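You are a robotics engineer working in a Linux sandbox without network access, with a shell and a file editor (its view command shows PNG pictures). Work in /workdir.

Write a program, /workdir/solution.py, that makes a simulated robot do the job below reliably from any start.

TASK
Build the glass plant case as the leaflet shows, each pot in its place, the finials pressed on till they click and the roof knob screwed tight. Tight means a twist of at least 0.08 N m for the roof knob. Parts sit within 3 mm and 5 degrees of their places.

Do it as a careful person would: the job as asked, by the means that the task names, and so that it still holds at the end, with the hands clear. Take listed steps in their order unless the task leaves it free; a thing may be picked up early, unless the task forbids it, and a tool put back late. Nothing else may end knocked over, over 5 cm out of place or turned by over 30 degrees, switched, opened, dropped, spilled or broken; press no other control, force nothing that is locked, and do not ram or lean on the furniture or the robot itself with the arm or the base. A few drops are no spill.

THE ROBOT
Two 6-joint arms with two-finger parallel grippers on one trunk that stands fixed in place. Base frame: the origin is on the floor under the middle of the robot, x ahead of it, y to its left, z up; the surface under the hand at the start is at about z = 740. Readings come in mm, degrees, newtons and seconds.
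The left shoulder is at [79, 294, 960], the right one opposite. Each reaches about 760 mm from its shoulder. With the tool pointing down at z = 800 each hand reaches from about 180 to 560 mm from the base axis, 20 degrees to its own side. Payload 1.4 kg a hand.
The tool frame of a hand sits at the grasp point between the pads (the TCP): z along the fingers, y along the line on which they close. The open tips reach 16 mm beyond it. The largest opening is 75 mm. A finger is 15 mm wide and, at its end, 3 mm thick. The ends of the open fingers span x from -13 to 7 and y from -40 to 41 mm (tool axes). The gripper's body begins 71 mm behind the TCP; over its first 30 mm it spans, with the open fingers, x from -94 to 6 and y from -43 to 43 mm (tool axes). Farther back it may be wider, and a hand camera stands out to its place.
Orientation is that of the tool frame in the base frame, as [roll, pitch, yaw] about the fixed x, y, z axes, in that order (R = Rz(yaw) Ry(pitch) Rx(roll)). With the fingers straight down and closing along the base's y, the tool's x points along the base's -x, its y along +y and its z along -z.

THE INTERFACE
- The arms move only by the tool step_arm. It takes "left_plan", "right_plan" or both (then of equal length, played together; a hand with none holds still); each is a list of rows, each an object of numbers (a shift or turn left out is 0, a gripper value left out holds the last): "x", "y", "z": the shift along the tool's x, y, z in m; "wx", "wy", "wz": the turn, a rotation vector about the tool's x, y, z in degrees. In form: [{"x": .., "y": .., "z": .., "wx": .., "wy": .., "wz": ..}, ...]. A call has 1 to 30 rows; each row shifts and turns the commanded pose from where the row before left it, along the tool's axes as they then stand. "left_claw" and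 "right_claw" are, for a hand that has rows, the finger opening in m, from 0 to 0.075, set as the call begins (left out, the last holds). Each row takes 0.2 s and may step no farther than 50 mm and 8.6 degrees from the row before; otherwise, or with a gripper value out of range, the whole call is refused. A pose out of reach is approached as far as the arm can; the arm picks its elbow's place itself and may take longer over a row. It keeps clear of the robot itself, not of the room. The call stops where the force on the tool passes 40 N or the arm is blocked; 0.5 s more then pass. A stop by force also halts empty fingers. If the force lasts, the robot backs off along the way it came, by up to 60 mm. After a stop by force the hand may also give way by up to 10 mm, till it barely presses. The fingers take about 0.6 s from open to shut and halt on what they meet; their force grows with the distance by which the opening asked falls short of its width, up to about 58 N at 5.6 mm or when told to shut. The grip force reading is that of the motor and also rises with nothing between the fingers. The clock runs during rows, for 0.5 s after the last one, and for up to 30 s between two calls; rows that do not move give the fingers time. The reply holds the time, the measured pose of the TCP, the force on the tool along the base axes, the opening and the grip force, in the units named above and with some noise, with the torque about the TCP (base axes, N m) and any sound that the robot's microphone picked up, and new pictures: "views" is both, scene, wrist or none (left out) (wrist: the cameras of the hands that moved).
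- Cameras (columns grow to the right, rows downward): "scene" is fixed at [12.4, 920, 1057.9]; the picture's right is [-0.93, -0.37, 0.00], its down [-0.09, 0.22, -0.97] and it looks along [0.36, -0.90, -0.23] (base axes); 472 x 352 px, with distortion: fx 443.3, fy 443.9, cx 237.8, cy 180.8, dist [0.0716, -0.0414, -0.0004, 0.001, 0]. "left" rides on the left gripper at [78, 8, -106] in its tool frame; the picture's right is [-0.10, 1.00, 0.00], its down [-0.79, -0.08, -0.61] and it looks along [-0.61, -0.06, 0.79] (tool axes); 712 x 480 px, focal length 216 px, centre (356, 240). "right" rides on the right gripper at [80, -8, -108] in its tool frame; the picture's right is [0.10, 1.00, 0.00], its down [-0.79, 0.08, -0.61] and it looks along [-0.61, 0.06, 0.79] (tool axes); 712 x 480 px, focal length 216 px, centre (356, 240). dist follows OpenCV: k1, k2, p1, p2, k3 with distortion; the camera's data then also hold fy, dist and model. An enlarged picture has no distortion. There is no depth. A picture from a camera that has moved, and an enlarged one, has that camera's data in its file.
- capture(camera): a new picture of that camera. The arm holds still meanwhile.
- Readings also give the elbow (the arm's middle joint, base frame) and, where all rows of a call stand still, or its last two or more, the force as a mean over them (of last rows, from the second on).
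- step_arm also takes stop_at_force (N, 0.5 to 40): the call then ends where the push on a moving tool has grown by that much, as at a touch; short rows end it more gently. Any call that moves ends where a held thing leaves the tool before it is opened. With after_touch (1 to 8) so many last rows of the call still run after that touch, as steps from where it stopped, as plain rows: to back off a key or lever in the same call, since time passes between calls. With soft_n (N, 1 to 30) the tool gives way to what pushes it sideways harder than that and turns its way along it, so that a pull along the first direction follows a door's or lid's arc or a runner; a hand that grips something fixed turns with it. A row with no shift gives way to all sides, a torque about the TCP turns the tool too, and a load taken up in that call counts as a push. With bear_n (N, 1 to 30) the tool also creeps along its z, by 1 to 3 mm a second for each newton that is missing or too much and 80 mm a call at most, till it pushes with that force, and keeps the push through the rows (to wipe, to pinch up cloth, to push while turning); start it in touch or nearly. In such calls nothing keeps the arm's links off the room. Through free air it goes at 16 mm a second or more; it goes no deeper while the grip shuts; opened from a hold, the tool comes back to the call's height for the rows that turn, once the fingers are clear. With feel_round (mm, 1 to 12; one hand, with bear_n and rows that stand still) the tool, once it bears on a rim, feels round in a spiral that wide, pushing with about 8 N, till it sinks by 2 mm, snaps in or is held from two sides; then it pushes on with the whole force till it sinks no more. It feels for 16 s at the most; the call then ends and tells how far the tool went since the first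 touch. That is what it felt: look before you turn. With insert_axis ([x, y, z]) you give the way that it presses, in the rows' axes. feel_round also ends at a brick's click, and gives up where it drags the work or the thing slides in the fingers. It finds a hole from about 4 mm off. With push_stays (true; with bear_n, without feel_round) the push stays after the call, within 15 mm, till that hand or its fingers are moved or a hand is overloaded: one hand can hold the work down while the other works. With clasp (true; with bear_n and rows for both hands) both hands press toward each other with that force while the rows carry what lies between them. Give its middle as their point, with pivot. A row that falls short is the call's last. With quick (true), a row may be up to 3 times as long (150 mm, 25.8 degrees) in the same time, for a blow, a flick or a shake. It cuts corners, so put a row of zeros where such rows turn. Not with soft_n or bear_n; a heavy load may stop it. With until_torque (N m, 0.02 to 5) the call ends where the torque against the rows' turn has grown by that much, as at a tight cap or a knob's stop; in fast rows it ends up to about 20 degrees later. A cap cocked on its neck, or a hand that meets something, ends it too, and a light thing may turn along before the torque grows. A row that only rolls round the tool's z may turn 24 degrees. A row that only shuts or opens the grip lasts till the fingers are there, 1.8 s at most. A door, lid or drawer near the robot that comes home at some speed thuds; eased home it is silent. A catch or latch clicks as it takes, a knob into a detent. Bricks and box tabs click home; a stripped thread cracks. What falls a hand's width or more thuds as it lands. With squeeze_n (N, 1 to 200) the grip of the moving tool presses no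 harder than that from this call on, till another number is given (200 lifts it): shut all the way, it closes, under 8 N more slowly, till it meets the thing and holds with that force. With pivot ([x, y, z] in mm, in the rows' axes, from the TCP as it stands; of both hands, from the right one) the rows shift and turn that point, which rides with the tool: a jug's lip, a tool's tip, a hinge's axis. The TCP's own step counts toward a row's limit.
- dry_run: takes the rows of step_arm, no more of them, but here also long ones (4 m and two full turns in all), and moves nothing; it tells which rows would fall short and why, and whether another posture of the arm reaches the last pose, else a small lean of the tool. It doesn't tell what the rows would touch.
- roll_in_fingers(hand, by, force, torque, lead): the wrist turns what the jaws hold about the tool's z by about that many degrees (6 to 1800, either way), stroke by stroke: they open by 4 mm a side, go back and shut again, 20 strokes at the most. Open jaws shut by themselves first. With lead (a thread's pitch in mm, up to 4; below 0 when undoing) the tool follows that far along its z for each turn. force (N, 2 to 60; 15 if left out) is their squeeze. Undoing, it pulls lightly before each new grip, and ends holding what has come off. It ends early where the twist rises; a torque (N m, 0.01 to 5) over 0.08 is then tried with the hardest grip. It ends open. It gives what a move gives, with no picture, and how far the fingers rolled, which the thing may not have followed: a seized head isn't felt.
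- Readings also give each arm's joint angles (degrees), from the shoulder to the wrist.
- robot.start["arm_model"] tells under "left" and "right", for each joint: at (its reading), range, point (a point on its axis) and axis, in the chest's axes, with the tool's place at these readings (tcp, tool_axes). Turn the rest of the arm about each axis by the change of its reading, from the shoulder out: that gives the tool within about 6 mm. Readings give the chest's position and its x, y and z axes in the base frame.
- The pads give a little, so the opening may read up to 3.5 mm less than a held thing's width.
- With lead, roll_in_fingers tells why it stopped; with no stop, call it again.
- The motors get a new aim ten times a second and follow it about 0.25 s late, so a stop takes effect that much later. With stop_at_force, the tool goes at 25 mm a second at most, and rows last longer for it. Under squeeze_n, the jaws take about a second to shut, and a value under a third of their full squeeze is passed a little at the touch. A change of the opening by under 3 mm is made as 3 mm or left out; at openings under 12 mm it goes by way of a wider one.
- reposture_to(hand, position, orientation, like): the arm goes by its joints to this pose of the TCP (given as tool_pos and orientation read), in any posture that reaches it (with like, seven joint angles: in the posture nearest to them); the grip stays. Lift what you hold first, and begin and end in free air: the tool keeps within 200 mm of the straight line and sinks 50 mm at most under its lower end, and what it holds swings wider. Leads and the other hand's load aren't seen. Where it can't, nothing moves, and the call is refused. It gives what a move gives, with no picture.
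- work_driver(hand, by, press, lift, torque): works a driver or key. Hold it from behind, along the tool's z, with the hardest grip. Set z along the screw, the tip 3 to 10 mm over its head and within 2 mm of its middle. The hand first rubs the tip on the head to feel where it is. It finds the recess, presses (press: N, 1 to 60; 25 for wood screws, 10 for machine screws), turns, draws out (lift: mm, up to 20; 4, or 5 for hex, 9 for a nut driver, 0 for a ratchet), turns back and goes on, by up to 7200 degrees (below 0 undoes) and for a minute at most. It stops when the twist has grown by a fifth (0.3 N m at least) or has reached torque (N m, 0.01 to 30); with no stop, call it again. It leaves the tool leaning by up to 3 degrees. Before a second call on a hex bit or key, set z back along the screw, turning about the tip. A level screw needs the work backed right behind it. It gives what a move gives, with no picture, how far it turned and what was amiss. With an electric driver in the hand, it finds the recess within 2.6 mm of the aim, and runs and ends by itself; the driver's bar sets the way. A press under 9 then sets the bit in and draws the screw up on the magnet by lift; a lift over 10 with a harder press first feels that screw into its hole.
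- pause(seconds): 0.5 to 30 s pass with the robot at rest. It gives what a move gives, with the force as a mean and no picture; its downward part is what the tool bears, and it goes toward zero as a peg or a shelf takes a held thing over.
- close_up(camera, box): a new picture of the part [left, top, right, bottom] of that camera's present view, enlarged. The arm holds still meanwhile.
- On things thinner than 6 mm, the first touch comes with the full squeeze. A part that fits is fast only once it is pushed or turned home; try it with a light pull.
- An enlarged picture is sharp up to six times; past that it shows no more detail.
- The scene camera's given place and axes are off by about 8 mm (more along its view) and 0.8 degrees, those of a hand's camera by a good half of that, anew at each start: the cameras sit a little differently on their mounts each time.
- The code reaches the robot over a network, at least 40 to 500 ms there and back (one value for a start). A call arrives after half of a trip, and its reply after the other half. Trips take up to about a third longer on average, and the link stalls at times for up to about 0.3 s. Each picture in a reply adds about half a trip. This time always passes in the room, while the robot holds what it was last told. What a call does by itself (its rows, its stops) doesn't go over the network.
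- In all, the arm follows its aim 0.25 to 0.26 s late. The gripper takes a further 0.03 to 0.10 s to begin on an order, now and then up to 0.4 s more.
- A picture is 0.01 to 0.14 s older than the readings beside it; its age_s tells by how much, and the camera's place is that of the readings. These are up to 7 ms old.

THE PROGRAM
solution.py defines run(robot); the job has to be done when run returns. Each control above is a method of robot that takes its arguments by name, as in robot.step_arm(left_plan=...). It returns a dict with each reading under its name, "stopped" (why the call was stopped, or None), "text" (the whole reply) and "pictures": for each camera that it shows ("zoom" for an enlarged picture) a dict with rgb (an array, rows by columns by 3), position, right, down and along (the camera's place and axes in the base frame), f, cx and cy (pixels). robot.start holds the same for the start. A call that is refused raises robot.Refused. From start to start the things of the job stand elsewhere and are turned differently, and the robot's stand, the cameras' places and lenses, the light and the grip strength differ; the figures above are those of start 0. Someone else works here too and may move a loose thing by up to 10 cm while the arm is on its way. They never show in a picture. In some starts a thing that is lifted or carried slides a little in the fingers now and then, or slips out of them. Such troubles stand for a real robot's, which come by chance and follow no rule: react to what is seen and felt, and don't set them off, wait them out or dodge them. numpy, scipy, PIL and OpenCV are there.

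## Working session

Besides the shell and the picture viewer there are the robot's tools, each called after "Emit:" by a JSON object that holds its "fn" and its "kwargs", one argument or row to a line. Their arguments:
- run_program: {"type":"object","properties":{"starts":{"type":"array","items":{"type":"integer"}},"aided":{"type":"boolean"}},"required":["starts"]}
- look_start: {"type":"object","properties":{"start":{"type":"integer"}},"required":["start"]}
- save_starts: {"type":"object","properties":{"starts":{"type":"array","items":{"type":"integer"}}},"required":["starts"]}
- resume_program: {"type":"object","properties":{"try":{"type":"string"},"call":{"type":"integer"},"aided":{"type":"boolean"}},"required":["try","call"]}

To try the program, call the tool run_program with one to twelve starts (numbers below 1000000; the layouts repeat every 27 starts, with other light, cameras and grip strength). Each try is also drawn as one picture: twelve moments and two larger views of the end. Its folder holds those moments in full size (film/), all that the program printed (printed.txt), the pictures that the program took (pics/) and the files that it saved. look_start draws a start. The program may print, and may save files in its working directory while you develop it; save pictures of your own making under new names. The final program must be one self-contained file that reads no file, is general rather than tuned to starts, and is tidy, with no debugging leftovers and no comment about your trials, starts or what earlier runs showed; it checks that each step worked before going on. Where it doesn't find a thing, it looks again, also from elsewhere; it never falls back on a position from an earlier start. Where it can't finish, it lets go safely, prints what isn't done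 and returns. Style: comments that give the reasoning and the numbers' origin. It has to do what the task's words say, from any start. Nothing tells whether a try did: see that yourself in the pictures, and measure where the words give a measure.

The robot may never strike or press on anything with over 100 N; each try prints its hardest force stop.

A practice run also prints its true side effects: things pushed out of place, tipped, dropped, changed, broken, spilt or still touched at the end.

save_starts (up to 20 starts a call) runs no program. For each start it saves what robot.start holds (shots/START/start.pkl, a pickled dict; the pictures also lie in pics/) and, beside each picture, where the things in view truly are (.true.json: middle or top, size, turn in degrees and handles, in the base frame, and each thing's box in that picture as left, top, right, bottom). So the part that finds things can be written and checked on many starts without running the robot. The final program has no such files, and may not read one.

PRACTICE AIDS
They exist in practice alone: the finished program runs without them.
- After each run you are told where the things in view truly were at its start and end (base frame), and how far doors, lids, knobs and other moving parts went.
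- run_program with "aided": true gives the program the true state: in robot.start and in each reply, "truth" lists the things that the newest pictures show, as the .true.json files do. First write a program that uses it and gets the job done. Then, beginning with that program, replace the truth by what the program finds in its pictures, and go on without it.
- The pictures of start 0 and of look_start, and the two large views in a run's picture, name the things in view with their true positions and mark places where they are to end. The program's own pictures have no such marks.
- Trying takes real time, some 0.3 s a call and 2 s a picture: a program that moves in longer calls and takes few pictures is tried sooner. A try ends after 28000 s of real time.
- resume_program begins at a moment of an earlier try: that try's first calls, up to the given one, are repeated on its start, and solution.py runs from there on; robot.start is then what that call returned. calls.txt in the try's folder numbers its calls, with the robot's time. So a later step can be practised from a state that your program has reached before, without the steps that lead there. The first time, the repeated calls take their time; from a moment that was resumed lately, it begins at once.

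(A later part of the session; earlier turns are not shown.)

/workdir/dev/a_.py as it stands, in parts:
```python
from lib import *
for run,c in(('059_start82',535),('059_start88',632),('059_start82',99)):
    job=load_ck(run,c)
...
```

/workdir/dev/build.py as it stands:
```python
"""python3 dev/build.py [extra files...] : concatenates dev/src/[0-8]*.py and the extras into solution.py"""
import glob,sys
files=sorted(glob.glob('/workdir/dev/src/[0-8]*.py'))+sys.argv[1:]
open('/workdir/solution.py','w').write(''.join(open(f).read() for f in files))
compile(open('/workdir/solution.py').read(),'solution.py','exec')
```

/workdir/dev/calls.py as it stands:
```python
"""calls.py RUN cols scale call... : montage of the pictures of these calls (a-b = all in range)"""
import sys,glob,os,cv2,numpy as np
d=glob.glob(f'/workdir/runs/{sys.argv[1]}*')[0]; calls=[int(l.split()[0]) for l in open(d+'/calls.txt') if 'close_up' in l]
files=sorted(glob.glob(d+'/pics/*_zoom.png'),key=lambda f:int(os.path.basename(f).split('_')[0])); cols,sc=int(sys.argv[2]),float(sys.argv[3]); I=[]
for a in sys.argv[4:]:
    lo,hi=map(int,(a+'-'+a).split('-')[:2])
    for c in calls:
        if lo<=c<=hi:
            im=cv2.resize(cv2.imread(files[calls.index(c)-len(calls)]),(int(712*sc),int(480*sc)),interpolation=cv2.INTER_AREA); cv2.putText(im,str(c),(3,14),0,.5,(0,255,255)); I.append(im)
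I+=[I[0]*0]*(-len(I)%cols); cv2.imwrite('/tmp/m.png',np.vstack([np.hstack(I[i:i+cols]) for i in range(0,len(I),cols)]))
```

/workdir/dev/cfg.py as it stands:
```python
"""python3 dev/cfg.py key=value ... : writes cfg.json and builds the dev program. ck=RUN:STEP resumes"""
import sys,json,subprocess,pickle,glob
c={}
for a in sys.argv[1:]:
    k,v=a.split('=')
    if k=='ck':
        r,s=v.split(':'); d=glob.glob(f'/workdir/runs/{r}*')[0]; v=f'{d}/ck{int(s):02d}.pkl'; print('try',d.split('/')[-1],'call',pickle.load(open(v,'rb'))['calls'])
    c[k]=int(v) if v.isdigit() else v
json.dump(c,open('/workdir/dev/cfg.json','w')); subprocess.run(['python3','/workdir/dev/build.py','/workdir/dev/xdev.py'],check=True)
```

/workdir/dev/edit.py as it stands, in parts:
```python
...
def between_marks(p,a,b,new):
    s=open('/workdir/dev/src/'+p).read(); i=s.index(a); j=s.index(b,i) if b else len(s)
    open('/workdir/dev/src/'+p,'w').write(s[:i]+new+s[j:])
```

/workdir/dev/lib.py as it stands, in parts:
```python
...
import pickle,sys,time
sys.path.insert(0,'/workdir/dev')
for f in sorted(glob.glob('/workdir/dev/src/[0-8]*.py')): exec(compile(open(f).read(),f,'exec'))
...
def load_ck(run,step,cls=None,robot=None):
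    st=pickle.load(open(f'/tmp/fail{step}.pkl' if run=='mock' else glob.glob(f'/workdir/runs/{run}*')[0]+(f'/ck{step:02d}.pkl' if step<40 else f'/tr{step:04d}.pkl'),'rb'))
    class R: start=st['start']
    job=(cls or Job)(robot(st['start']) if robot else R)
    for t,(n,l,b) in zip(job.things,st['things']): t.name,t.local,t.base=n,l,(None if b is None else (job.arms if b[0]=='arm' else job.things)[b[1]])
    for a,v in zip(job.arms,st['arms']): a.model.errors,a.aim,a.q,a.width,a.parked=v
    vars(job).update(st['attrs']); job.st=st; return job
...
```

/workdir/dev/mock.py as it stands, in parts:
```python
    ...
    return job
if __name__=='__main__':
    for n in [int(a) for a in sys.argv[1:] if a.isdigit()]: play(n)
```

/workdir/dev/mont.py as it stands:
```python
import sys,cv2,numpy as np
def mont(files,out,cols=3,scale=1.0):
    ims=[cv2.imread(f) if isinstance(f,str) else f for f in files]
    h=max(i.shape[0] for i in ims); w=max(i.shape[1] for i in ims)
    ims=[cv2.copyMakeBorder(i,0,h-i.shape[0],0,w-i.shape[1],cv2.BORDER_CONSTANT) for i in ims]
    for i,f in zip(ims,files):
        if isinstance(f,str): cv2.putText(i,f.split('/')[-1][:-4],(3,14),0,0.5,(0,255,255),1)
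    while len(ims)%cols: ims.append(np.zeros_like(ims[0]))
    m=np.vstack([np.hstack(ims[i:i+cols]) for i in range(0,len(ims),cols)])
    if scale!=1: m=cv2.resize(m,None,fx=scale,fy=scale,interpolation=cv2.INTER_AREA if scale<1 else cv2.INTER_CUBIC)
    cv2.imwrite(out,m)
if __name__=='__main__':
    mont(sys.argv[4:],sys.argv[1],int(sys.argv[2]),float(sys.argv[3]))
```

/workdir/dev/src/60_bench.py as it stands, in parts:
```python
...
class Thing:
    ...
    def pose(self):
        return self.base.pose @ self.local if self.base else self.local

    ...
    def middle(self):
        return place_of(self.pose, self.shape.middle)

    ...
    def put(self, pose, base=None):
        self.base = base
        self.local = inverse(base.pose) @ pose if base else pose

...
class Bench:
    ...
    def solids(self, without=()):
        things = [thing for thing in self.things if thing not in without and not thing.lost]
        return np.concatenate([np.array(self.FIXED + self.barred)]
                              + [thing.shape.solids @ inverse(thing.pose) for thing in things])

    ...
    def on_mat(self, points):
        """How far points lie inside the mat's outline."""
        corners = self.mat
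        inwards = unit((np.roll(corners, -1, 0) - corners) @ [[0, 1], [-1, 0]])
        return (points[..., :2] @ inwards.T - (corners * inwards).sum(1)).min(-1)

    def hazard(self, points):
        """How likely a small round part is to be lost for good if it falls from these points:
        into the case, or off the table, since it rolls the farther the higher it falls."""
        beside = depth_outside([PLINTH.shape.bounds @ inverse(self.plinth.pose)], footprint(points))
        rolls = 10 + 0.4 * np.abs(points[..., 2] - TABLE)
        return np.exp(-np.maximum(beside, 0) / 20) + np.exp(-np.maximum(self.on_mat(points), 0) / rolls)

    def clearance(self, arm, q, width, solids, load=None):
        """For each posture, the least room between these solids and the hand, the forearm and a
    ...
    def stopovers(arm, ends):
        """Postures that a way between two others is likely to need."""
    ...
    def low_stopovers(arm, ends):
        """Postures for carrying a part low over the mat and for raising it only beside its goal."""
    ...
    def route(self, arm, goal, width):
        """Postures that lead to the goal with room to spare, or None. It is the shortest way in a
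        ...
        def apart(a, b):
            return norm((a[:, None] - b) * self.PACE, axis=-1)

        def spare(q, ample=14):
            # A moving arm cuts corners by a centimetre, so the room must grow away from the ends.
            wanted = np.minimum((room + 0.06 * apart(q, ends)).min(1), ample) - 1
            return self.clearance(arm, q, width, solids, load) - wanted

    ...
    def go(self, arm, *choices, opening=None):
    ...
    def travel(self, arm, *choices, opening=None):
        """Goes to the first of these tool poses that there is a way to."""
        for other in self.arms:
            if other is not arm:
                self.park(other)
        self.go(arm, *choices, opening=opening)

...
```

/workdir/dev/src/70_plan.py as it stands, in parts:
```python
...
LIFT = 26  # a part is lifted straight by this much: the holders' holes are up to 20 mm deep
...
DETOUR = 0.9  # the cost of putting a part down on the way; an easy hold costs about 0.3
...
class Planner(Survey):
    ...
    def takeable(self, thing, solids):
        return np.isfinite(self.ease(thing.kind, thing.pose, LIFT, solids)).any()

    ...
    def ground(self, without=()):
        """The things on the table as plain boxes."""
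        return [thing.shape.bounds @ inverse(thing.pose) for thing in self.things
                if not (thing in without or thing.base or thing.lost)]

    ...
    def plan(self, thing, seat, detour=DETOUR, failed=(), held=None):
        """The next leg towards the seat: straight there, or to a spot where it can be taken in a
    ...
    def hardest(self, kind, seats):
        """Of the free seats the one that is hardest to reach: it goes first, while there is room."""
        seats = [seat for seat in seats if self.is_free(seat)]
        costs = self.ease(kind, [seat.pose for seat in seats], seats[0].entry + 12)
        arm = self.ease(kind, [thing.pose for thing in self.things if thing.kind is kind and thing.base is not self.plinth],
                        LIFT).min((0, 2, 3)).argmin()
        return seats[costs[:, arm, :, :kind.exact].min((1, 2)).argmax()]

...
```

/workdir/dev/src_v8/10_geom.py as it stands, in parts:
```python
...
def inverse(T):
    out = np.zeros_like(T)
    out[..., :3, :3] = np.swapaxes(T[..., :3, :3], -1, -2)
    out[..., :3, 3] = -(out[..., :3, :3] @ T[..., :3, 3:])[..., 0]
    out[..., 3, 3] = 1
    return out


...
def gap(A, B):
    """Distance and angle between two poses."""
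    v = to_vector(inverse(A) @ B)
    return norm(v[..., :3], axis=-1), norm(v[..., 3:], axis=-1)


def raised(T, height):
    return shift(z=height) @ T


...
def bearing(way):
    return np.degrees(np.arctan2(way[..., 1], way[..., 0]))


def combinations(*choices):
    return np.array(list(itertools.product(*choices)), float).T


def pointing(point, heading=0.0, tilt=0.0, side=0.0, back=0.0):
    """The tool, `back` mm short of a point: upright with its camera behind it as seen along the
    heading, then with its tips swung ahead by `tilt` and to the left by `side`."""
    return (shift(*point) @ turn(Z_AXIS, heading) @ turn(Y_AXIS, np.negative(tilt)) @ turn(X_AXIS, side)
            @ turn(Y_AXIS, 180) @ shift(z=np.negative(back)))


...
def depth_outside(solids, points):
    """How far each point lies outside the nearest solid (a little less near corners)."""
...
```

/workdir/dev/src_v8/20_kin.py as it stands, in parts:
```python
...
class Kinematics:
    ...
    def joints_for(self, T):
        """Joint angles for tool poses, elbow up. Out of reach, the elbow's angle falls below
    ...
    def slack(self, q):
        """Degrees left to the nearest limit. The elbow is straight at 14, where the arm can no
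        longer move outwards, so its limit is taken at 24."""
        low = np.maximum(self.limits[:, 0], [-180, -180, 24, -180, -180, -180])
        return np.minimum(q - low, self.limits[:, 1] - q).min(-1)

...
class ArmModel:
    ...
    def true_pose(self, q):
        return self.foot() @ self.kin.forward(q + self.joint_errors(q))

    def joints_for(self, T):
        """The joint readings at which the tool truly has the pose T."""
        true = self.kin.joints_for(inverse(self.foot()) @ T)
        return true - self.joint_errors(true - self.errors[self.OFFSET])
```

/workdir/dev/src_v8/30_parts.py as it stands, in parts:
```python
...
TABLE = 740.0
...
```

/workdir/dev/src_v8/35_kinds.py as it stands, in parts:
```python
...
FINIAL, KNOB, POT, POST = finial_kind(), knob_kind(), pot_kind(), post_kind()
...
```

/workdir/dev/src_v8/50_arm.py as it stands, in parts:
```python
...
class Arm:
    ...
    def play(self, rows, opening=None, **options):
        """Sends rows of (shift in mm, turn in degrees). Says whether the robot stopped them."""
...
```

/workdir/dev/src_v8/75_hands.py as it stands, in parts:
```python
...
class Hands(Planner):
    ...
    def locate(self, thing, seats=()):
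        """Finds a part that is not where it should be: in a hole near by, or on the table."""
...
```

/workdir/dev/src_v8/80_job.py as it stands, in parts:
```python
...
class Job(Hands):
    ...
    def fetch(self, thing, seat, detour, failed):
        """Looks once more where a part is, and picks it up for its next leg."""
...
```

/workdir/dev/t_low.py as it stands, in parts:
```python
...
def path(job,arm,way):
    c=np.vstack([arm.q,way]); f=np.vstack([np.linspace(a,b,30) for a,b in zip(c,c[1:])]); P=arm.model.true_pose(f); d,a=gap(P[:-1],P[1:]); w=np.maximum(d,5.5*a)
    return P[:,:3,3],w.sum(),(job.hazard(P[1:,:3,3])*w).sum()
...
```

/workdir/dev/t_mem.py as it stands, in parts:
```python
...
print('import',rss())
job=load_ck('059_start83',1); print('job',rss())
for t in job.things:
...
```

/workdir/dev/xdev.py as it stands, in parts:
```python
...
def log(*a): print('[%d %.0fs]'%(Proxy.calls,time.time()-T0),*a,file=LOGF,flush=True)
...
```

View /tmp/m.png

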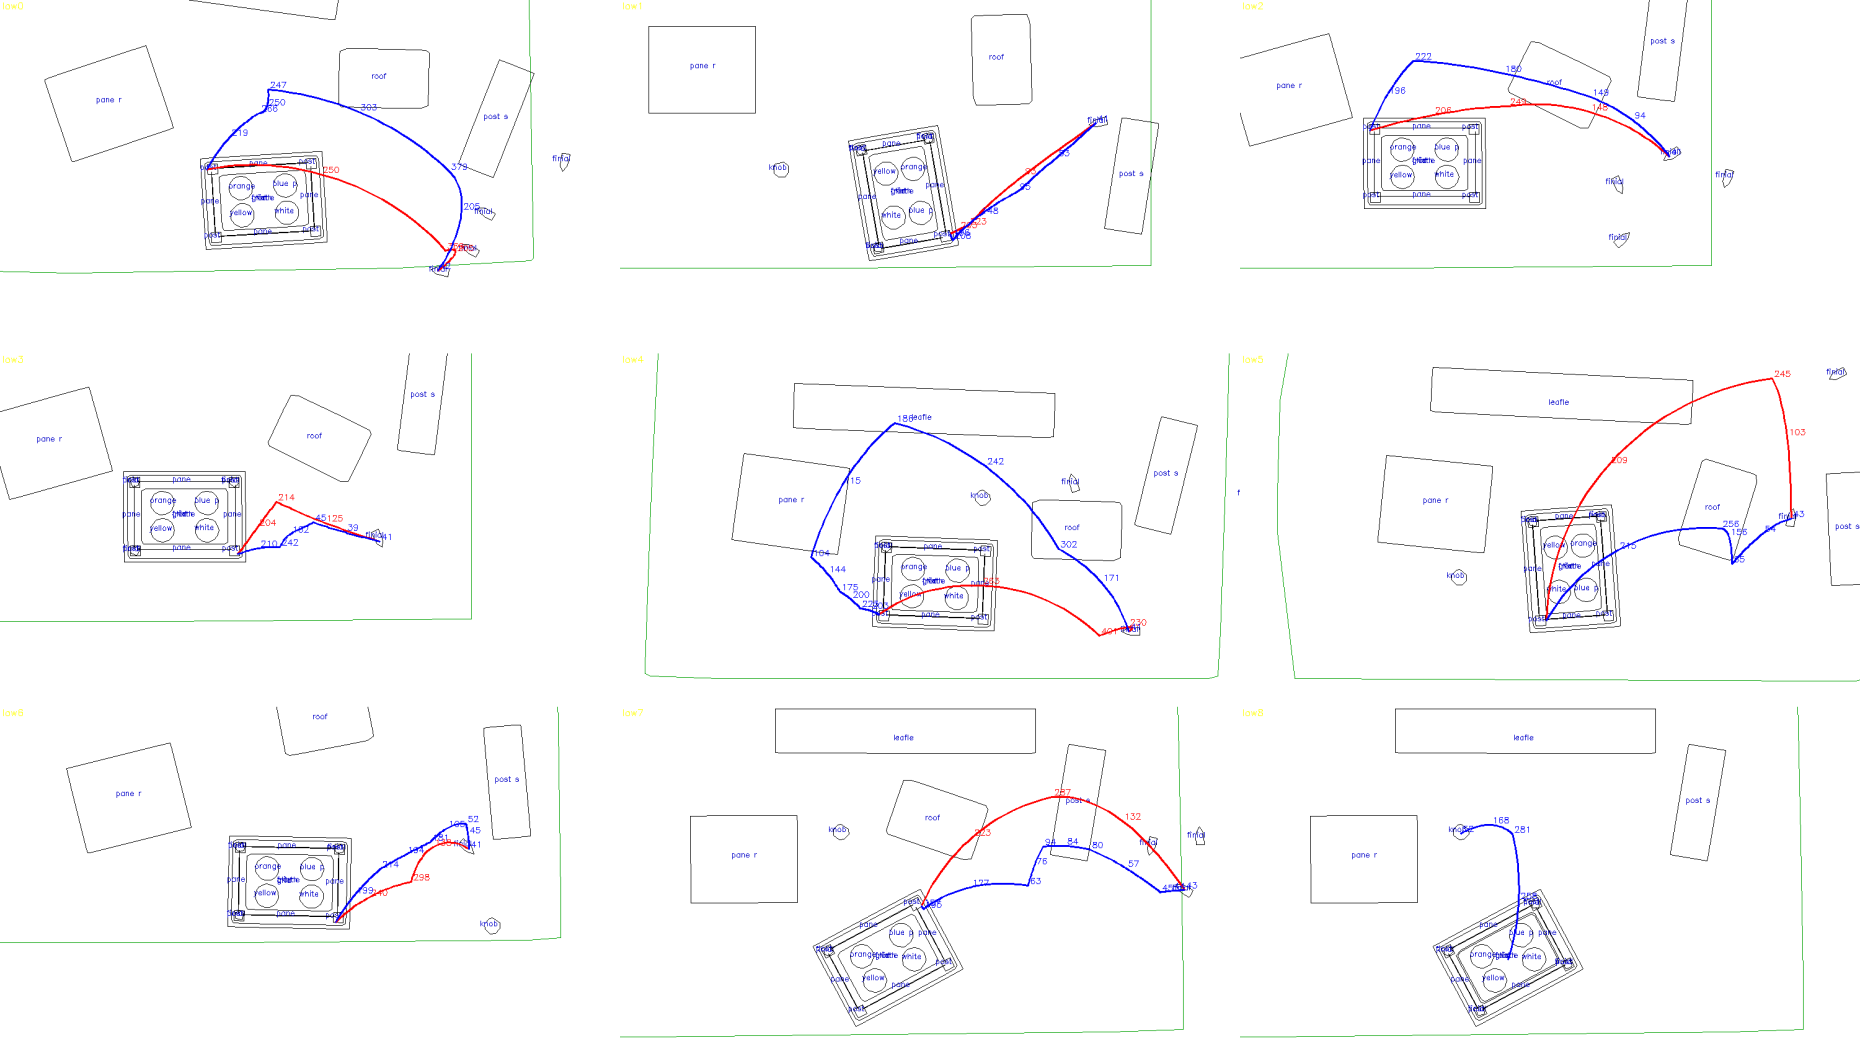

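```bash
cd /workdir; for x in 047_start49:582 059_start82:99 060_start82:97 040_start53:757; do r=${x%:*}; c=${x#*:}; echo == $x; grep -n "^\[$c .*lost its load" runs/$r/trace.txt | cut -d: -f1 | while read n; do sed -n "$((n-1)),$((n+14))p" runs/$r/trace.txt | grep -E "look|find|mv" | head -4 | cut -c1-150; done; done; cat > /tmp/x.py <<'EOF'
import sys; sys.path.insert(0,'/workdir/dev')
from lib import *
for r,c in (('047_start49',582),('059_start82',99),('060_start82',97),('059_start82',535),('059_start88',632)):
    try:
        job=load_ck(r,c); t=[t for t in job.things if t.base in job.arms][0]; print(r,c,t.name,t.middle.round(),'on mat',job.on_mat(t.middle).round())
    except Exception as e: print(r,c,repr(e))
EOF
dev/py /tmp/x.py
```

```text
== 047_start49:582
[585 705s]   look [ 668. -354.  750.]
[587 709s]   look [ 712. -342.  745.]
[587 709s]  find finial True [ 710. -341.]
== 059_start82:99
[102 961s]   look [ 329. -338.  750.]
[102 963s]  find finial True [ 329. -339.]
== 060_start82:97
[98 125s]       mv 5 at [ 321.71 -340.08  801.  ] lag [-0.27  0.47 -1.07] rot 0.1 F [ 0.3  0.1 -1.4] w 29.1 Tz 0.02
[99 126s]       mv 5 at [ 312.83 -343.23  904.94] lag [ 0.22  1.57 -1.29] rot 0.4 F [ 1.   0.7 -1.4] w 29.1 Tz -0.03
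[100 127s]   look [ 327. -339.  750.]
== 040_start53:757
[760 1525s]   look [ 438. -310.  750.]
[762 1529s]   look [ 411. -305.  756.]
[764 1536s]   look [ 235. -419.  755.]
[764 1536s]  find knob False [0. 0.]
047_start49 582 finial [ 668. -354.  773.] on mat 26.0
059_start82 99 finial [ 329. -338.  761.] on mat 21.0
060_start82 97 finial [ 327. -339.  762.] on mat 20.0
059_start82 535 finial [424. 157. 920.] on mat 161.0
059_start88 632 finial [ 331. -294.  910.] on mat 59.0
```

```bash
cd /workdir; cat > dev/x_drop.py <<'EOF'
for t,h in zip(list(job.finials)+[job.knob],(90,170,260,170,170)):
    try:
        if t.lost or not job.takeable(t,job.solids([t])): continue
        job.leg=None; job.fetch(t,None,DETOUR,[])
        arm=job.leg.arm
        if t.base is not arm: continue
        x,y=combinations(range(330,520,15),range(-300,300,15)); P=np.c_[x,y,0*x+745]
        room=np.minimum(depth_outside(np.array(job.ground()),P),job.on_mat(P))-np.maximum(-y*arm.side,0)*.3
        best=P[np.argsort(-room)[:3]]
        job.travel(arm,*[pointing((p[0],p[1],740+h),bearing(p[:2]-arm.kin.base),tl) for p in best for tl in (30,15)])
        at=t.middle; log('DROP',t.name,'at',at,'axis',t.pose[:3,2],'room',room.max())
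        arm.held_width=0; arm.play([np.zeros(6)]*8,arm.width+12); t.put(t.pose); job.locate(t)
        log('LANDED',t.middle,'moved %.0f'%norm((t.middle-at)[:2]))
    except Trouble: log('failed')
EOF
python3 dev/cfg.py halt=14 extra=/workdir/dev/x_drop.py extra_at=1
```

```text
(no output)
```

Emit:
{"fn": "run_program", "kwargs": {
  "starts": [83,90,92]
}}

```text
start 83: the program ran to its end; ended at 272 s after 122 calls; force stops 0; side effects: none; picture: runs/063_start83/film.png
truly, at the start (base frame, mm): case plinth middle [437.0, 200.0, 752.0], turned -90.0 degrees; pot grid middle [346.0, 400.0, 758.0], turned -54.0 degrees; orange thumb pot middle [488.0, 594.0, 773.0], turned -161.0 degrees; blue thumb pot middle [360.0, 608.0, 773.0], turned -65.0 degrees; yellow thumb pot middle [306.0, 146.0, 773.0], turned -19.0 degrees; white thumb pot middle [347.0, 537.0, 773.0], turned 36.0 degrees; corner post middle [559.0, -174.0, 819.0], turned -97.0 degrees; corner post middle [605.0, -180.0, 819.0], turned -97.0 degrees; corner post middle [651.0, -186.0, 819.0], turned -97.0 degrees; corner post middle [696.0, -192.0, 819.0], turned -97.0 degrees; short pane middle [510.0, 401.0, 799.0], turned -75.0 degrees; short pane middle [544.0, 410.0, 799.0], turned -75.0 degrees; long pane middle [579.0, 419.0, 799.0], turned -75.0 degrees; long pane middle [614.0, 429.0, 799.0], turned -75.0 degrees; top frame middle [373.0, -6.0, 745.0], turned -179.0 degrees; glazed roof middle [561.0, -19.0, 775.0], turned -116.0 degrees
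truly, at the end (base frame, mm): case plinth middle [437.0, 200.0, 752.0], turned -90.0 degrees; pot grid middle [346.0, 400.0, 758.0], turned -54.0 degrees; orange thumb pot middle [488.0, 594.0, 773.0], turned -161.0 degrees; blue thumb pot middle [360.0, 608.0, 773.0], turned -65.0 degrees; yellow thumb pot middle [306.0, 146.0, 773.0], turned -19.0 degrees; white thumb pot middle [347.0, 537.0, 773.0], turned 36.0 degrees; corner post middle [559.0, -174.0, 819.0], turned -97.0 degrees; corner post middle [605.0, -180.0, 819.0], turned -97.0 degrees; corner post middle [651.0, -186.0, 819.0], turned -97.0 degrees; corner post middle [696.0, -192.0, 819.0], turned -97.0 degrees; short pane middle [510.0, 401.0, 799.0], turned -75.0 degrees; short pane middle [544.0, 410.0, 799.0], turned -75.0 degrees; long pane middle [579.0, 419.0, 799.0], turned -75.0 degrees; long pane middle [614.0, 429.0, 799.0], turned -75.0 degrees; top frame middle [373.0, -6.0, 745.0], turned -179.0 degrees; glazed roof middle [561.0, -20.0, 775.0], turned -116.0 degrees
reached step 1 calls 122 real 204 cpu 47

start 90: the program ran to its end; ended at 286 s after 104 calls; force stops 0; side effects: none; picture: runs/063_start90/film.png
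truly, at the start (base frame, mm): case plinth middle [511.0, 55.0, 752.0], turned 102.0 degrees; pot grid middle [400.0, 341.0, 758.0], turned 89.0 degrees; orange thumb pot middle [340.0, 114.0, 773.0], turned -12.0 degrees; blue thumb pot middle [559.0, 530.0, 773.0], turned -114.0 degrees; yellow thumb pot middle [374.0, 491.0, 773.0], turned 93.0 degrees; white thumb pot middle [695.0, 307.0, 773.0], turned 9.0 degrees; corner post middle [505.0, -331.0, 819.0], turned -86.0 degrees; corner post middle [551.0, -328.0, 819.0], turned -86.0 degrees; corner post middle [597.0, -324.0, 819.0], turned -86.0 degrees; corner post middle [642.0, -320.0, 819.0], turned -86.0 degrees; short pane middle [505.0, 274.0, 799.0], turned -77.0 degrees; short pane middle [540.0, 282.0, 799.0], turned -77.0 degrees; long pane middle [575.0, 290.0, 799.0], turned -77.0 degrees; long pane middle [610.0, 299.0, 799.0], turned -77.0 degrees; top frame middle [495.0, -184.0, 745.0], turned -9.0 degrees; glazed roof middle [680.0, -30.0, 775.0], turned 101.0 degrees
truly, at the end (base frame, mm): case plinth middle [511.0, 55.0, 752.0], turned 102.0 degrees; pot grid middle [400.0, 341.0, 758.0], turned 89.0 degrees; orange thumb pot middle [340.0, 114.0, 773.0], turned -12.0 degrees; blue thumb pot middle [559.0, 530.0, 773.0], turned -114.0 degrees; yellow thumb pot middle [374.0, 491.0, 773.0], turned 93.0 degrees; white thumb pot middle [695.0, 307.0, 773.0], turned 9.0 degrees; corner post middle [505.0, -331.0, 819.0], turned -86.0 degrees; corner post middle [551.0, -328.0, 819.0], turned -86.0 degrees; corner post middle [597.0, -324.0, 819.0], turned -86.0 degrees; corner post middle [642.0, -320.0, 819.0], turned -86.0 degrees; short pane middle [505.0, 274.0, 799.0], turned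 -77.0 degrees; short pane middle [540.0, 282.0, 799.0], turned -77.0 degrees; long pane middle [575.0, 290.0, 799.0], turned -77.0 degrees; long pane middle [610.0, 299.0, 799.0], turned -77.0 degrees; top frame middle [495.0, -184.0, 745.0], turned -9.0 degrees; glazed roof middle [680.0, -30.0, 775.0], turned 101.0 degrees
reached step 1 calls 104 real 299 cpu 136

start 92: the program ran to its end; ended at 282 s after 112 calls; force stops 0; side effects: none; picture: runs/063_start92/film.png
truly, at the start (base frame, mm): case plinth middle [296.0, 64.0, 752.0], turned -63.0 degrees; pot grid middle [210.0, 346.0, 758.0], turned 103.0 degrees; orange thumb pot middle [326.0, 366.0, 773.0], turned -33.0 degrees; blue thumb pot middle [428.0, 447.0, 773.0], turned -81.0 degrees; yellow thumb pot middle [354.0, 477.0, 773.0], turned -178.0 degrees; white thumb pot middle [256.0, 478.0, 773.0], turned -42.0 degrees; corner post middle [475.0, -234.0, 819.0], turned -100.0 degrees; corner post middle [520.0, -242.0, 819.0], turned -100.0 degrees; corner post middle [565.0, -250.0, 819.0], turned -100.0 degrees; corner post middle [610.0, -259.0, 819.0], turned -100.0 degrees; short pane middle [404.0, 293.0, 799.0], turned -90.0 degrees; short pane middle [440.0, 293.0, 799.0], turned -90.0 degrees; long pane middle [476.0, 293.0, 799.0], turned -90.0 degrees; long pane middle [512.0, 293.0, 799.0], turned -90.0 degrees; top frame middle [338.0, -184.0, 745.0], turned 106.0 degrees; glazed roof middle [516.0, -20.0, 775.0], turned 70.0 degrees
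truly, at the end (base frame, mm): case plinth middle [296.0, 64.0, 752.0], turned -63.0 degrees; pot grid middle [210.0, 346.0, 758.0], turned 103.0 degrees; orange thumb pot middle [326.0, 366.0, 773.0], turned -33.0 degrees; blue thumb pot middle [428.0, 447.0, 773.0], turned -81.0 degrees; yellow thumb pot middle [354.0, 477.0, 773.0], turned -178.0 degrees; white thumb pot middle [256.0, 478.0, 773.0], turned -42.0 degrees; corner post middle [475.0, -234.0, 819.0], turned -100.0 degrees; corner post middle [520.0, -242.0, 819.0], turned -100.0 degrees; corner post middle [565.0, -250.0, 819.0], turned -100.0 degrees; corner post middle [610.0, -259.0, 819.0], turned -100.0 degrees; short pane middle [404.0, 293.0, 799.0], turned -90.0 degrees; short pane middle [440.0, 293.0, 799.0], turned -90.0 degrees; long pane middle [476.0, 293.0, 799.0], turned -90.0 degrees; long pane middle [512.0, 293.0, 799.0], turned -90.0 degrees; top frame middle [338.0, -184.0, 745.0], turned 106.0 degrees; glazed roof middle [516.0, -20.0, 775.0], turned 70.0 degrees
reached step 1 calls 112 real 293 cpu 129
```

```bash
cd /workdir; grep -hE "DROP|LANDED|failed|TROUBLE|STEP 1" runs/063*/trace.txt | cut -c1-170; grep -h "find finial\|find knob" runs/063_start90/trace.txt | cut -c1-170
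```

```text
[66 114s] STEP 1 bringing the plinth within reach
[70 124s]   TROUBLE the finial is not where it was expected
[70 124s] failed
[78 135s] DROP finial at [ 453.48 -179.9   900.61] axis [-0.54  0.83 -0.16] room 75.23013305664062
[81 141s] LANDED [ 454.61 -181.28  747.3 ] moved 2
[91 158s] DROP finial at [517.21  56.46 991.31] axis [ 0.62 -0.34  0.7 ] room 33.079345703125
[94 164s] LANDED [712.66  55.98 747.3 ] moved 195
[103 178s] DROP finial at [ 352.72 -160.68  903.08] axis [0.78 0.37 0.5 ] room 73.72858794386622
[106 182s] LANDED [497.77 -92.55 754.5 ] moved 160
[117 197s] DROP knob at [515.84  59.02 896.14] axis [-0.22  0.12  0.97] room 33.079345703125
[122 204s] LANDED [526.89  48.46 752.9 ] moved 15
[68 119s] STEP 1 bringing the plinth within reach
[75 178s]   TROUBLE no free way for the right arm
[75 178s] failed
[80 210s]   TROUBLE the finial has moved
[80 210s] failed
[88 223s] DROP finial at [393.98 -27.28 989.9 ] axis [-0.81  0.56 -0.16] room 61.78258514404297
[91 228s] LANDED [398.45 -30.33 747.3 ] moved 5
[91 267s]   TROUBLE no free way for the right arm
[91 267s] failed
[99 290s] DROP knob at [ 394.91 -284.59  897.17] axis [-0.26 -0.01  0.97] room 54.401275634765625
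[104 299s] LANDED [ 451.69 -280.13  754.65] moved 57
[68 113s] STEP 1 bringing the plinth within reach
[76 159s]   TROUBLE no free way for the right arm
[76 159s] failed
[80 186s]   TROUBLE the finial has moved
[80 186s] failed
[91 207s] DROP finial at [ 468.42 -134.71  991.51] axis [-0.11  0.98  0.16] room 58.87248992919922
[94 213s] LANDED [ 462.01 -104.32  754.5 ] moved 31
[94 257s]   TROUBLE no free way for the right arm
[94 257s] failed
[103 281s] DROP knob at [438.82 134.27 898.89] axis [-0.23  0.1   0.97] room 77.05902099609375
[112 293s] LANDED [513.59 110.51 752.9 ] moved 78
[64 105s]  find knob True [ 346. -296.]
[68 119s]  find finial True [ 460. -396.] [ 401. -373.] [ 448. -288.] [ 698. -430.]
[91 228s]  find finial True [398. -30.]
[104 299s]  find knob True [ 452. -280.]
```

```bash
cd /workdir; sed -n '/STEP 1/,/failed/p' runs/063_start83/trace.txt | cut -c1-190; sed -n '/STEP 1/,$p' runs/063_start90/trace.txt | head -22 | cut -c1-190; cd dev; python3 calls.py 063_start83 2 0.8 68-70
```

```text
[66 114s] STEP 1 bringing the plinth within reach
[66 115s]  leg finial right from [ 411. -285.  757.] lean 0 to [ 330. -175.  757.] lean 0 table
[68 122s]   look [ 411. -285.  747.]
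[68 122s]     judge finial 0.94 [ 423.64 -288.44  746.31] [0.33 0.33 0.33]
[70 124s]    fit#1 finial sh 0.05 n 4 su 2.9 d [ 1.16  5.81  2.64  0.6  -0.12 -0.31] sd [1.32 0.92 0.37 0.96 0.35 0.33]
[70 124s]    fit#2 finial sh 0.08 n 6 su 2.1 d [12.3   5.53  4.92  0.73 -1.01 -0.29] sd [3.38 2.27 0.58 2.23 0.99 0.99]
[70 124s]    fit#3 finial sh 0.17 n 11 su 3.0 d [-34.56  17.88  13.88   2.23   2.06  11.15] sd [2.98 1.85 0.74 1.7  2.33 2.29]
[70 124s]   TROUBLE the finial is not where it was expected
[70 124s] failed
[68 119s] STEP 1 bringing the plinth within reach
[68 120s]  leg finial right from [ 460. -394.  758.] lean 20 to [341. -75. 758.] lean 20 table
[70 122s]   look [ 460. -396.  747.]
[70 122s]     judge finial 0.83 [ 472.28 -392.26  750.86] [0.33 0.33 0.33]
[72 124s]    fit#1 finial sh 0.98 n 85 su 2.0 d [ 0.71 -1.44  3.3  -0.4  -0.09 -0.29] sd [0.29 0.31 0.09 0.42 0.32 0.33]
[75 178s]   TROUBLE no free way for the right arm
[75 178s] failed
[75 179s]  leg finial right from [ 399. -374.  758.] lean 20 to [ 364. -109.  758.] lean 20 table
[78 207s]   look [ 401. -373.  747.]
[78 207s]     judge finial 0.91 [ 392.52 -362.02  749.32] [0.33 0.33 0.33]
[80 210s]    fit#2 finial sh 0.09 n 6 su 0.1 d [-0.06 -0.24 -0.12 -0.02  0.01 -0.01] sd [1.4  1.66 1.8  1.05 0.38 0.35]
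[80 210s]    fit#3 finial sh 0.59 n 27 su 4.1 d [22.36  8.74 11.79  1.49 -1.92  0.52] sd [1.19 1.69 0.16 1.28 0.84 0.97]
[80 210s]    fit#4 finial sh 0.90 n 44 su 2.8 d [36.79 19.    3.19  1.86 -1.73 -2.71] sd [1.07 1.57 0.1  2.01 1.36 2.26]
[80 210s]   TROUBLE the finial has moved
[80 210s] failed
[80 211s]  leg finial right from [ 448. -288.  757.] lean 0 to [ 348. -139.  757.] lean 0 table
[82 216s]   look [ 448. -288.  747.]
[82 216s]     judge finial 0.97 [ 461.61 -284.5   748.63] [0.33 0.33 0.33]
[84 218s]    fit#5 finial sh 0.92 n 56 su 1.2 d [-0.08  0.53  1.47  0.13  0.07 -0.76] sd [0.46 0.23 0.07 0.34 0.34 0.33]
[88 223s] DROP finial at [393.98 -27.28 989.9 ] axis [-0.81  0.56 -0.16] room 61.78258514404297
[89 224s]   ! step_arm None ['heard: thud']
[91 227s]   look [394. -27. 750.]
```

View /tmp/m.png

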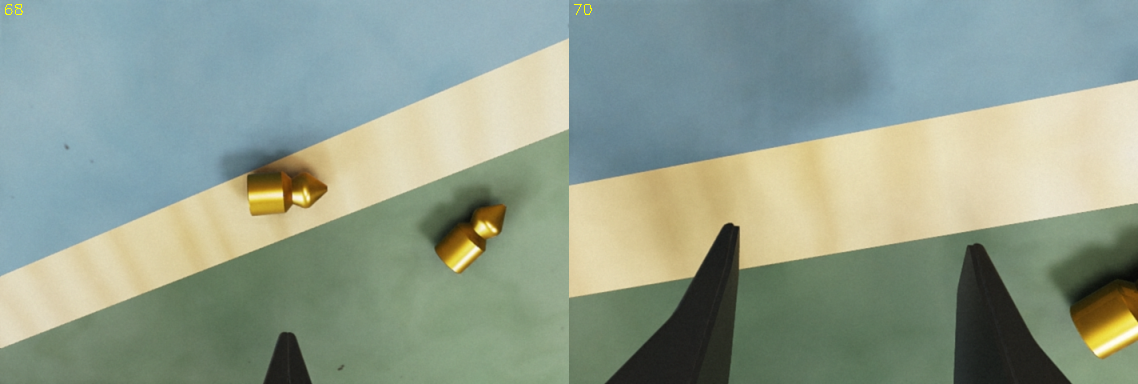

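```bash
cd /workdir/dev; cat > /tmp/x.py <<'EOF'
import sys; sys.path.insert(0,'/workdir/dev')
from lib import *
import lib
N=[0]; _d=lib.dijkstra
def d(c,**k): N[0]+=1; N.append(len(c)); return _d(c,**k)
lib.dijkstra=d
for r,c,h in (('063_start90',75,90),('063_start90',91,170),('063_start92',76,90)):
    job=load_ck(r,c); t=[t for t in job.things if t.base in job.arms][0]; arm=t.base
    x,y=combinations(range(330,520,15),range(-300,300,15)); P=np.c_[x,y,0*x+745]
    room=np.minimum(depth_outside(np.array(job.ground()),P),job.on_mat(P))-np.maximum(-y*arm.side,0)*.3
    p=P[np.argsort(-room)[0]]
    for tl in (30,15):
      g=arm.joints_for(pointing((p[0],p[1],740+h),bearing(p[:2]-arm.kin.base),tl))
      for b in (False,True):
        t.kind.brass=b; N[:]=[0]; t0=time.time(); w=job.route(arm,g,14); print(r,c,arm.q.round(),g.round(),b,None if w is None else len(w),N[0],N[-1],'%.1f'%(time.time()-t0),job.clearance(arm,np.array([arm.q,g]),14,job.solids([t])).round(),arm.kin.slack(g).round())
EOF
./py /tmp/x.py
```

```text
063_start90 75 [-11.  39.  97.  41. 111.  77.] [ 39.  25. 112.  13.  91.   0.] False 3 126 171 0.6 [11. 53.] 63.0
063_start90 75 [-11.  39.  97.  41. 111.  77.] [ 39.  25. 112.  13.  91.   0.] True None 1200 510 9.1 [11. 53.] 63.0
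063_start90 75 [-11.  39.  97.  41. 111.  77.] [39. 36. 92. 38. 91. -0.] False 3 112 170 0.6 [11. 52.] 50.0
063_start90 75 [-11.  39.  97.  41. 111.  77.] [39. 36. 92. 38. 91. -0.] True None 1200 504 8.9 [11. 52.] 50.0
063_start90 91 [ 64.  30.  95.  52. 120. -63.] [  2.   5. 119.  27.  91.  -0.] False 1 1 159 0.0 [46. 54.] 56.0
063_start90 91 [ 64.  30.  95.  52. 120. -63.] [  2.   5. 119.  27.  91.  -0.] True 4 7 543 0.4 [46. 54.] 56.0
063_start90 91 [ 64.  30.  95.  52. 120. -63.] [  2.  17. 101.  48.  91.  -0.] False 1 1 159 0.0 [46. 47.] 40.0
063_start90 91 [ 64.  30.  95.  52. 120. -63.] [  2.  17. 101.  48.  91.  -0.] True 3 6 539 0.4 [46. 47.] 40.0
063_start92 76 [-17.  59.  62.  60.  88. -22.] [ 21.  27. 108.  15.  88.  -3.] False 3 72 148 0.4 [15. 15.] 67.0
063_start92 76 [-17.  59.  62.  60.  88. -22.] [ 21.  27. 108.  15.  88.  -3.] True None 1200 363 6.6 [15. 15.] 67.0
063_start92 76 [-17.  59.  62.  60.  88. -22.] [21. 38. 87. 41. 88. -3.] False 3 67 152 0.4 [15. 24.] 47.0
063_start92 76 [-17.  59.  62.  60.  88. -22.] [21. 38. 87. 41. 88. -3.] True None 1200 354 6.2 [15. 24.] 47.0
```

```bash
cd /workdir/dev; cat > /tmp/e.py <<'EOF'
from edit import *
between_marks('60_bench.py','        @functools.cache\n        def spare_between','    def go(self','''        @functools.cache
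        def tightest(a, b, ample):
            q = np.linspace(nodes[a], nodes[b], 3 + int(lengths[a, b] / 20))
            left = spare(q, ample)
            return left.min(), q[left.argmin()]

        rolls = held and held.kind.brass
        nodes = np.vstack([self.stopovers(arm, ends), self.low_stopovers(arm, ends) if rolls else ends[:0]])
        nodes = np.vstack([ends, nodes[(arm.kin.slack(nodes) > -5) & (spare(nodes) > -2)]])
        lengths = efforts = apart(nodes, nodes)
        if rolls:
            spots = arm.model.true_pose(nodes)[:, :3, 3]
            efforts = lengths * (1 + 2 * sum(self.hazard(spots + part * (spots[:, None] - spots))
                                             for part in np.linspace(0, 1, 6)))
        for ample, allowance in [(25, 0)] * bool(held) + [(14, 0), (14, 5)]:  # a load may slide down
            costs = efforts + 25
            for _ in range(400):
                before = dijkstra(costs, indices=1, return_predecessors=True)[1]
                way = [0]
                while way[-1] not in (1, -9999):
                    way.append(before[way[-1]])
                if way[-1] != 1:
                    break
                blocked = [link for link in zip(way, way[1:]) if tightest(*link, ample)[0] < -allowance]
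                if not blocked:
                    return nodes[way[1:]]
                for a, b in blocked:
                    costs[a, b] = costs[b, a] = np.inf
                    # Other links that pass near the same tight place are put off.
                    off = apart(nodes, tightest(a, b, ample)[1])
                    costs += PEN * efforts.mean() * np.exp((lengths - off - off.T) / EPS)
        return None

''')
EOF
PYTHONPATH=. python3 /tmp/e.py
cat > t_low2.py <<'EOF'
from lib import *
import lib,sys,copy
N=[0]; _d=lib.dijkstra
def d(c,**k): N[0]+=1; return _d(c,**k)
lib.dijkstra=d
def path(job,arm,way):
    c=np.vstack([arm.q,way]); f=np.vstack([np.linspace(a,b,30) for a,b in zip(c,c[1:])]); P=arm.model.true_pose(f); d,a=gap(P[:-1],P[1:]); w=np.maximum(d,5.5*a)
    return P[:,:3,3],w.sum(),(job.hazard(P[1:,:3,3])*w).sum()
def cases():
    for r,c,h in (('063_start90',75,90),('063_start92',76,90)):
        job=load_ck(r,c); t=[t for t in job.things if t.base in job.arms][0]; arm=t.base
        x,y=combinations(range(330,520,15),range(-300,300,15)); P=np.c_[x,y,0*x+745]
        room=np.minimum(depth_outside(np.array(job.ground()),P),job.on_mat(P))-np.maximum(-y*arm.side,0)*.3
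        p=P[np.argsort(-room)[0]]
        yield job,arm,arm.joints_for(pointing((p[0],p[1],740+h),bearing(p[:2]-arm.kin.base),30))
    for run in ('059_start82','059_start83','059_start84','059_start88','059_start89','059_start90','059_start92'):
      for step in (18,20):
        try: job=load_ck(run,step)
        except Exception: continue
        loose=[t for t in job.finials if t.base is not job.plinth and not t.lost]
        t=min(loose,key=lambda thing:min(norm(thing.middle-(*arm.kin.base,TABLE)) for arm in job.arms)); seat=job.hardest(FINIAL,job.pins)
        for _ in range(3):
            try: leg=job.plan(t,seat)
            except Trouble: break
            arm=leg.arm; before=t.pose
            tool=raised(t.pose@leg.grip,LIFT); arm.q=arm.joints_for(tool); t.local,t.base=inverse(leg.grip),arm
            yield job,arm,arm.joints_for(raised(leg.seat.pose@leg.spin,leg.seat.entry+12)@leg.grip)
            if leg.seat is seat: break
            t.put(leg.seat.pose@leg.spin)
if __name__=='__main__':
  sets=[(0,10,False),(.02,10,False),(0.02,10,True),(.05,10,True),(.02,30,True),(.05,4,True)]; R=[]
  for job,arm,goal in cases():
    row=[]
    for lib.PEN,lib.EPS,FINIAL.brass in sets:
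        N[0]=0; w=job.route(arm,goal,14); row.append((N[0],)+(path(job,arm,w)[1:] if w is not None else (np.nan,np.nan)))
    R.append(row); print(' | '.join('%4d %5.0f %4.0f'%r for r in row),flush=True)
  print(np.nanmean(R,0).round().ravel())
EOF
timeout 560 ./py t_low2.py
```

```text
 126   779  255 |   58   779  255 |  321   837  172 |  180   837  172 |  153   821  224 |  361   837  172
  72   714  343 |   48   714  343 |  152   627  161 |   95   633  161 |   94   643  162 |  152   635  160
  74  1170 1034 |   37  1170 1034 |   22  1443  406 |   14  1443  406 |   14  1443  406 |   18  1443  406
  21   565  141 |   14   565  141 |   30   580   69 |   20   579   73 |   37   580   66 |   24   580   69
   1   469   90 |    1   469   90 |    3   495   38 |    3   495   36 |    4   495   38 |    3   495   38
  12   965  549 |    8   965  549 |   18   995  129 |   15   995  129 |   17   995  129 |   20   995  129
   1   336  166 |    1   336  166 |    1   350   65 |    1   350   65 |    1   350   65 |    1   350   65
  27   739  165 |   19   739  165 |   45   627  142 |   20   627  142 |   55   824  171 |   27   736  162
   1   148   29 |    1   148   29 |    1   281   30 |    1   281   30 |    1   281   30 |    1   281   30
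  48  1069  836 |   38  1120  726 |   68  1145  162 |   43  1145  162 |   37  1145  162 |   77  1145  162
  66   662    8 |   37   754   29 |   62   641    4 |   38   680    5 |   61   674    6 |   59   641    4
  23   968  140 |   14   968  140 |   30   968  140 |   17   968  140 |   42  1014   97 |   23   968  140
  72   804  428 |   52   804  428 |    9  1117  176 |    6  1117  176 |    6  1117  176 |   12  1129  179
  11   938  267 |    7   938  267 |   17   910  141 |   15   910  141 |   17   910  141 |   18   910  141
  16  1213 1008 |   10  1213 1008 |   13  1185  533 |   11  1188  549 |   11  1168  636 |   12  1185  533
   3   554   28 |    3   554   28 |    7   535   15 |    5   535   15 |    7   535   23 |    3   535   22
  18   982  487 |   16   982  487 |   17  1035   79 |   13  1042   83 |    7  1035   79 |   20  1031   82
  14  1064  348 |   10  1064  348 |   30   894  281 |   23   894  281 |   25   943  281 |   29   950  276
   2   229   37 |    2   229   37 |    2   239   15 |    2   239   15 |    2   204   17 |    2   239   15
  11  1099  224 |    9  1099  224 |   28  1117  212 |   22  1283  188 |   24  1117  212 |   25  1130  192
   7   820  302 |    6   820  302 |    6   887  122 |    5   887  122 |    8   808  126 |    7   887  122
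  18  1468  308 |   11  1468  308 |    7  1562  138 |    7  1562  138 |    6  1592  134 |    7  1562  138
  20  1231  616 |   11  1231  616 |   22  1206  484 |   15  1218  488 |   16  1197  498 |   22  1248  486
[ 29. 825. 340.  18. 832. 336.  40. 855. 161.  25. 865. 162.  28. 865. 169.  40. 866. 162.]
```

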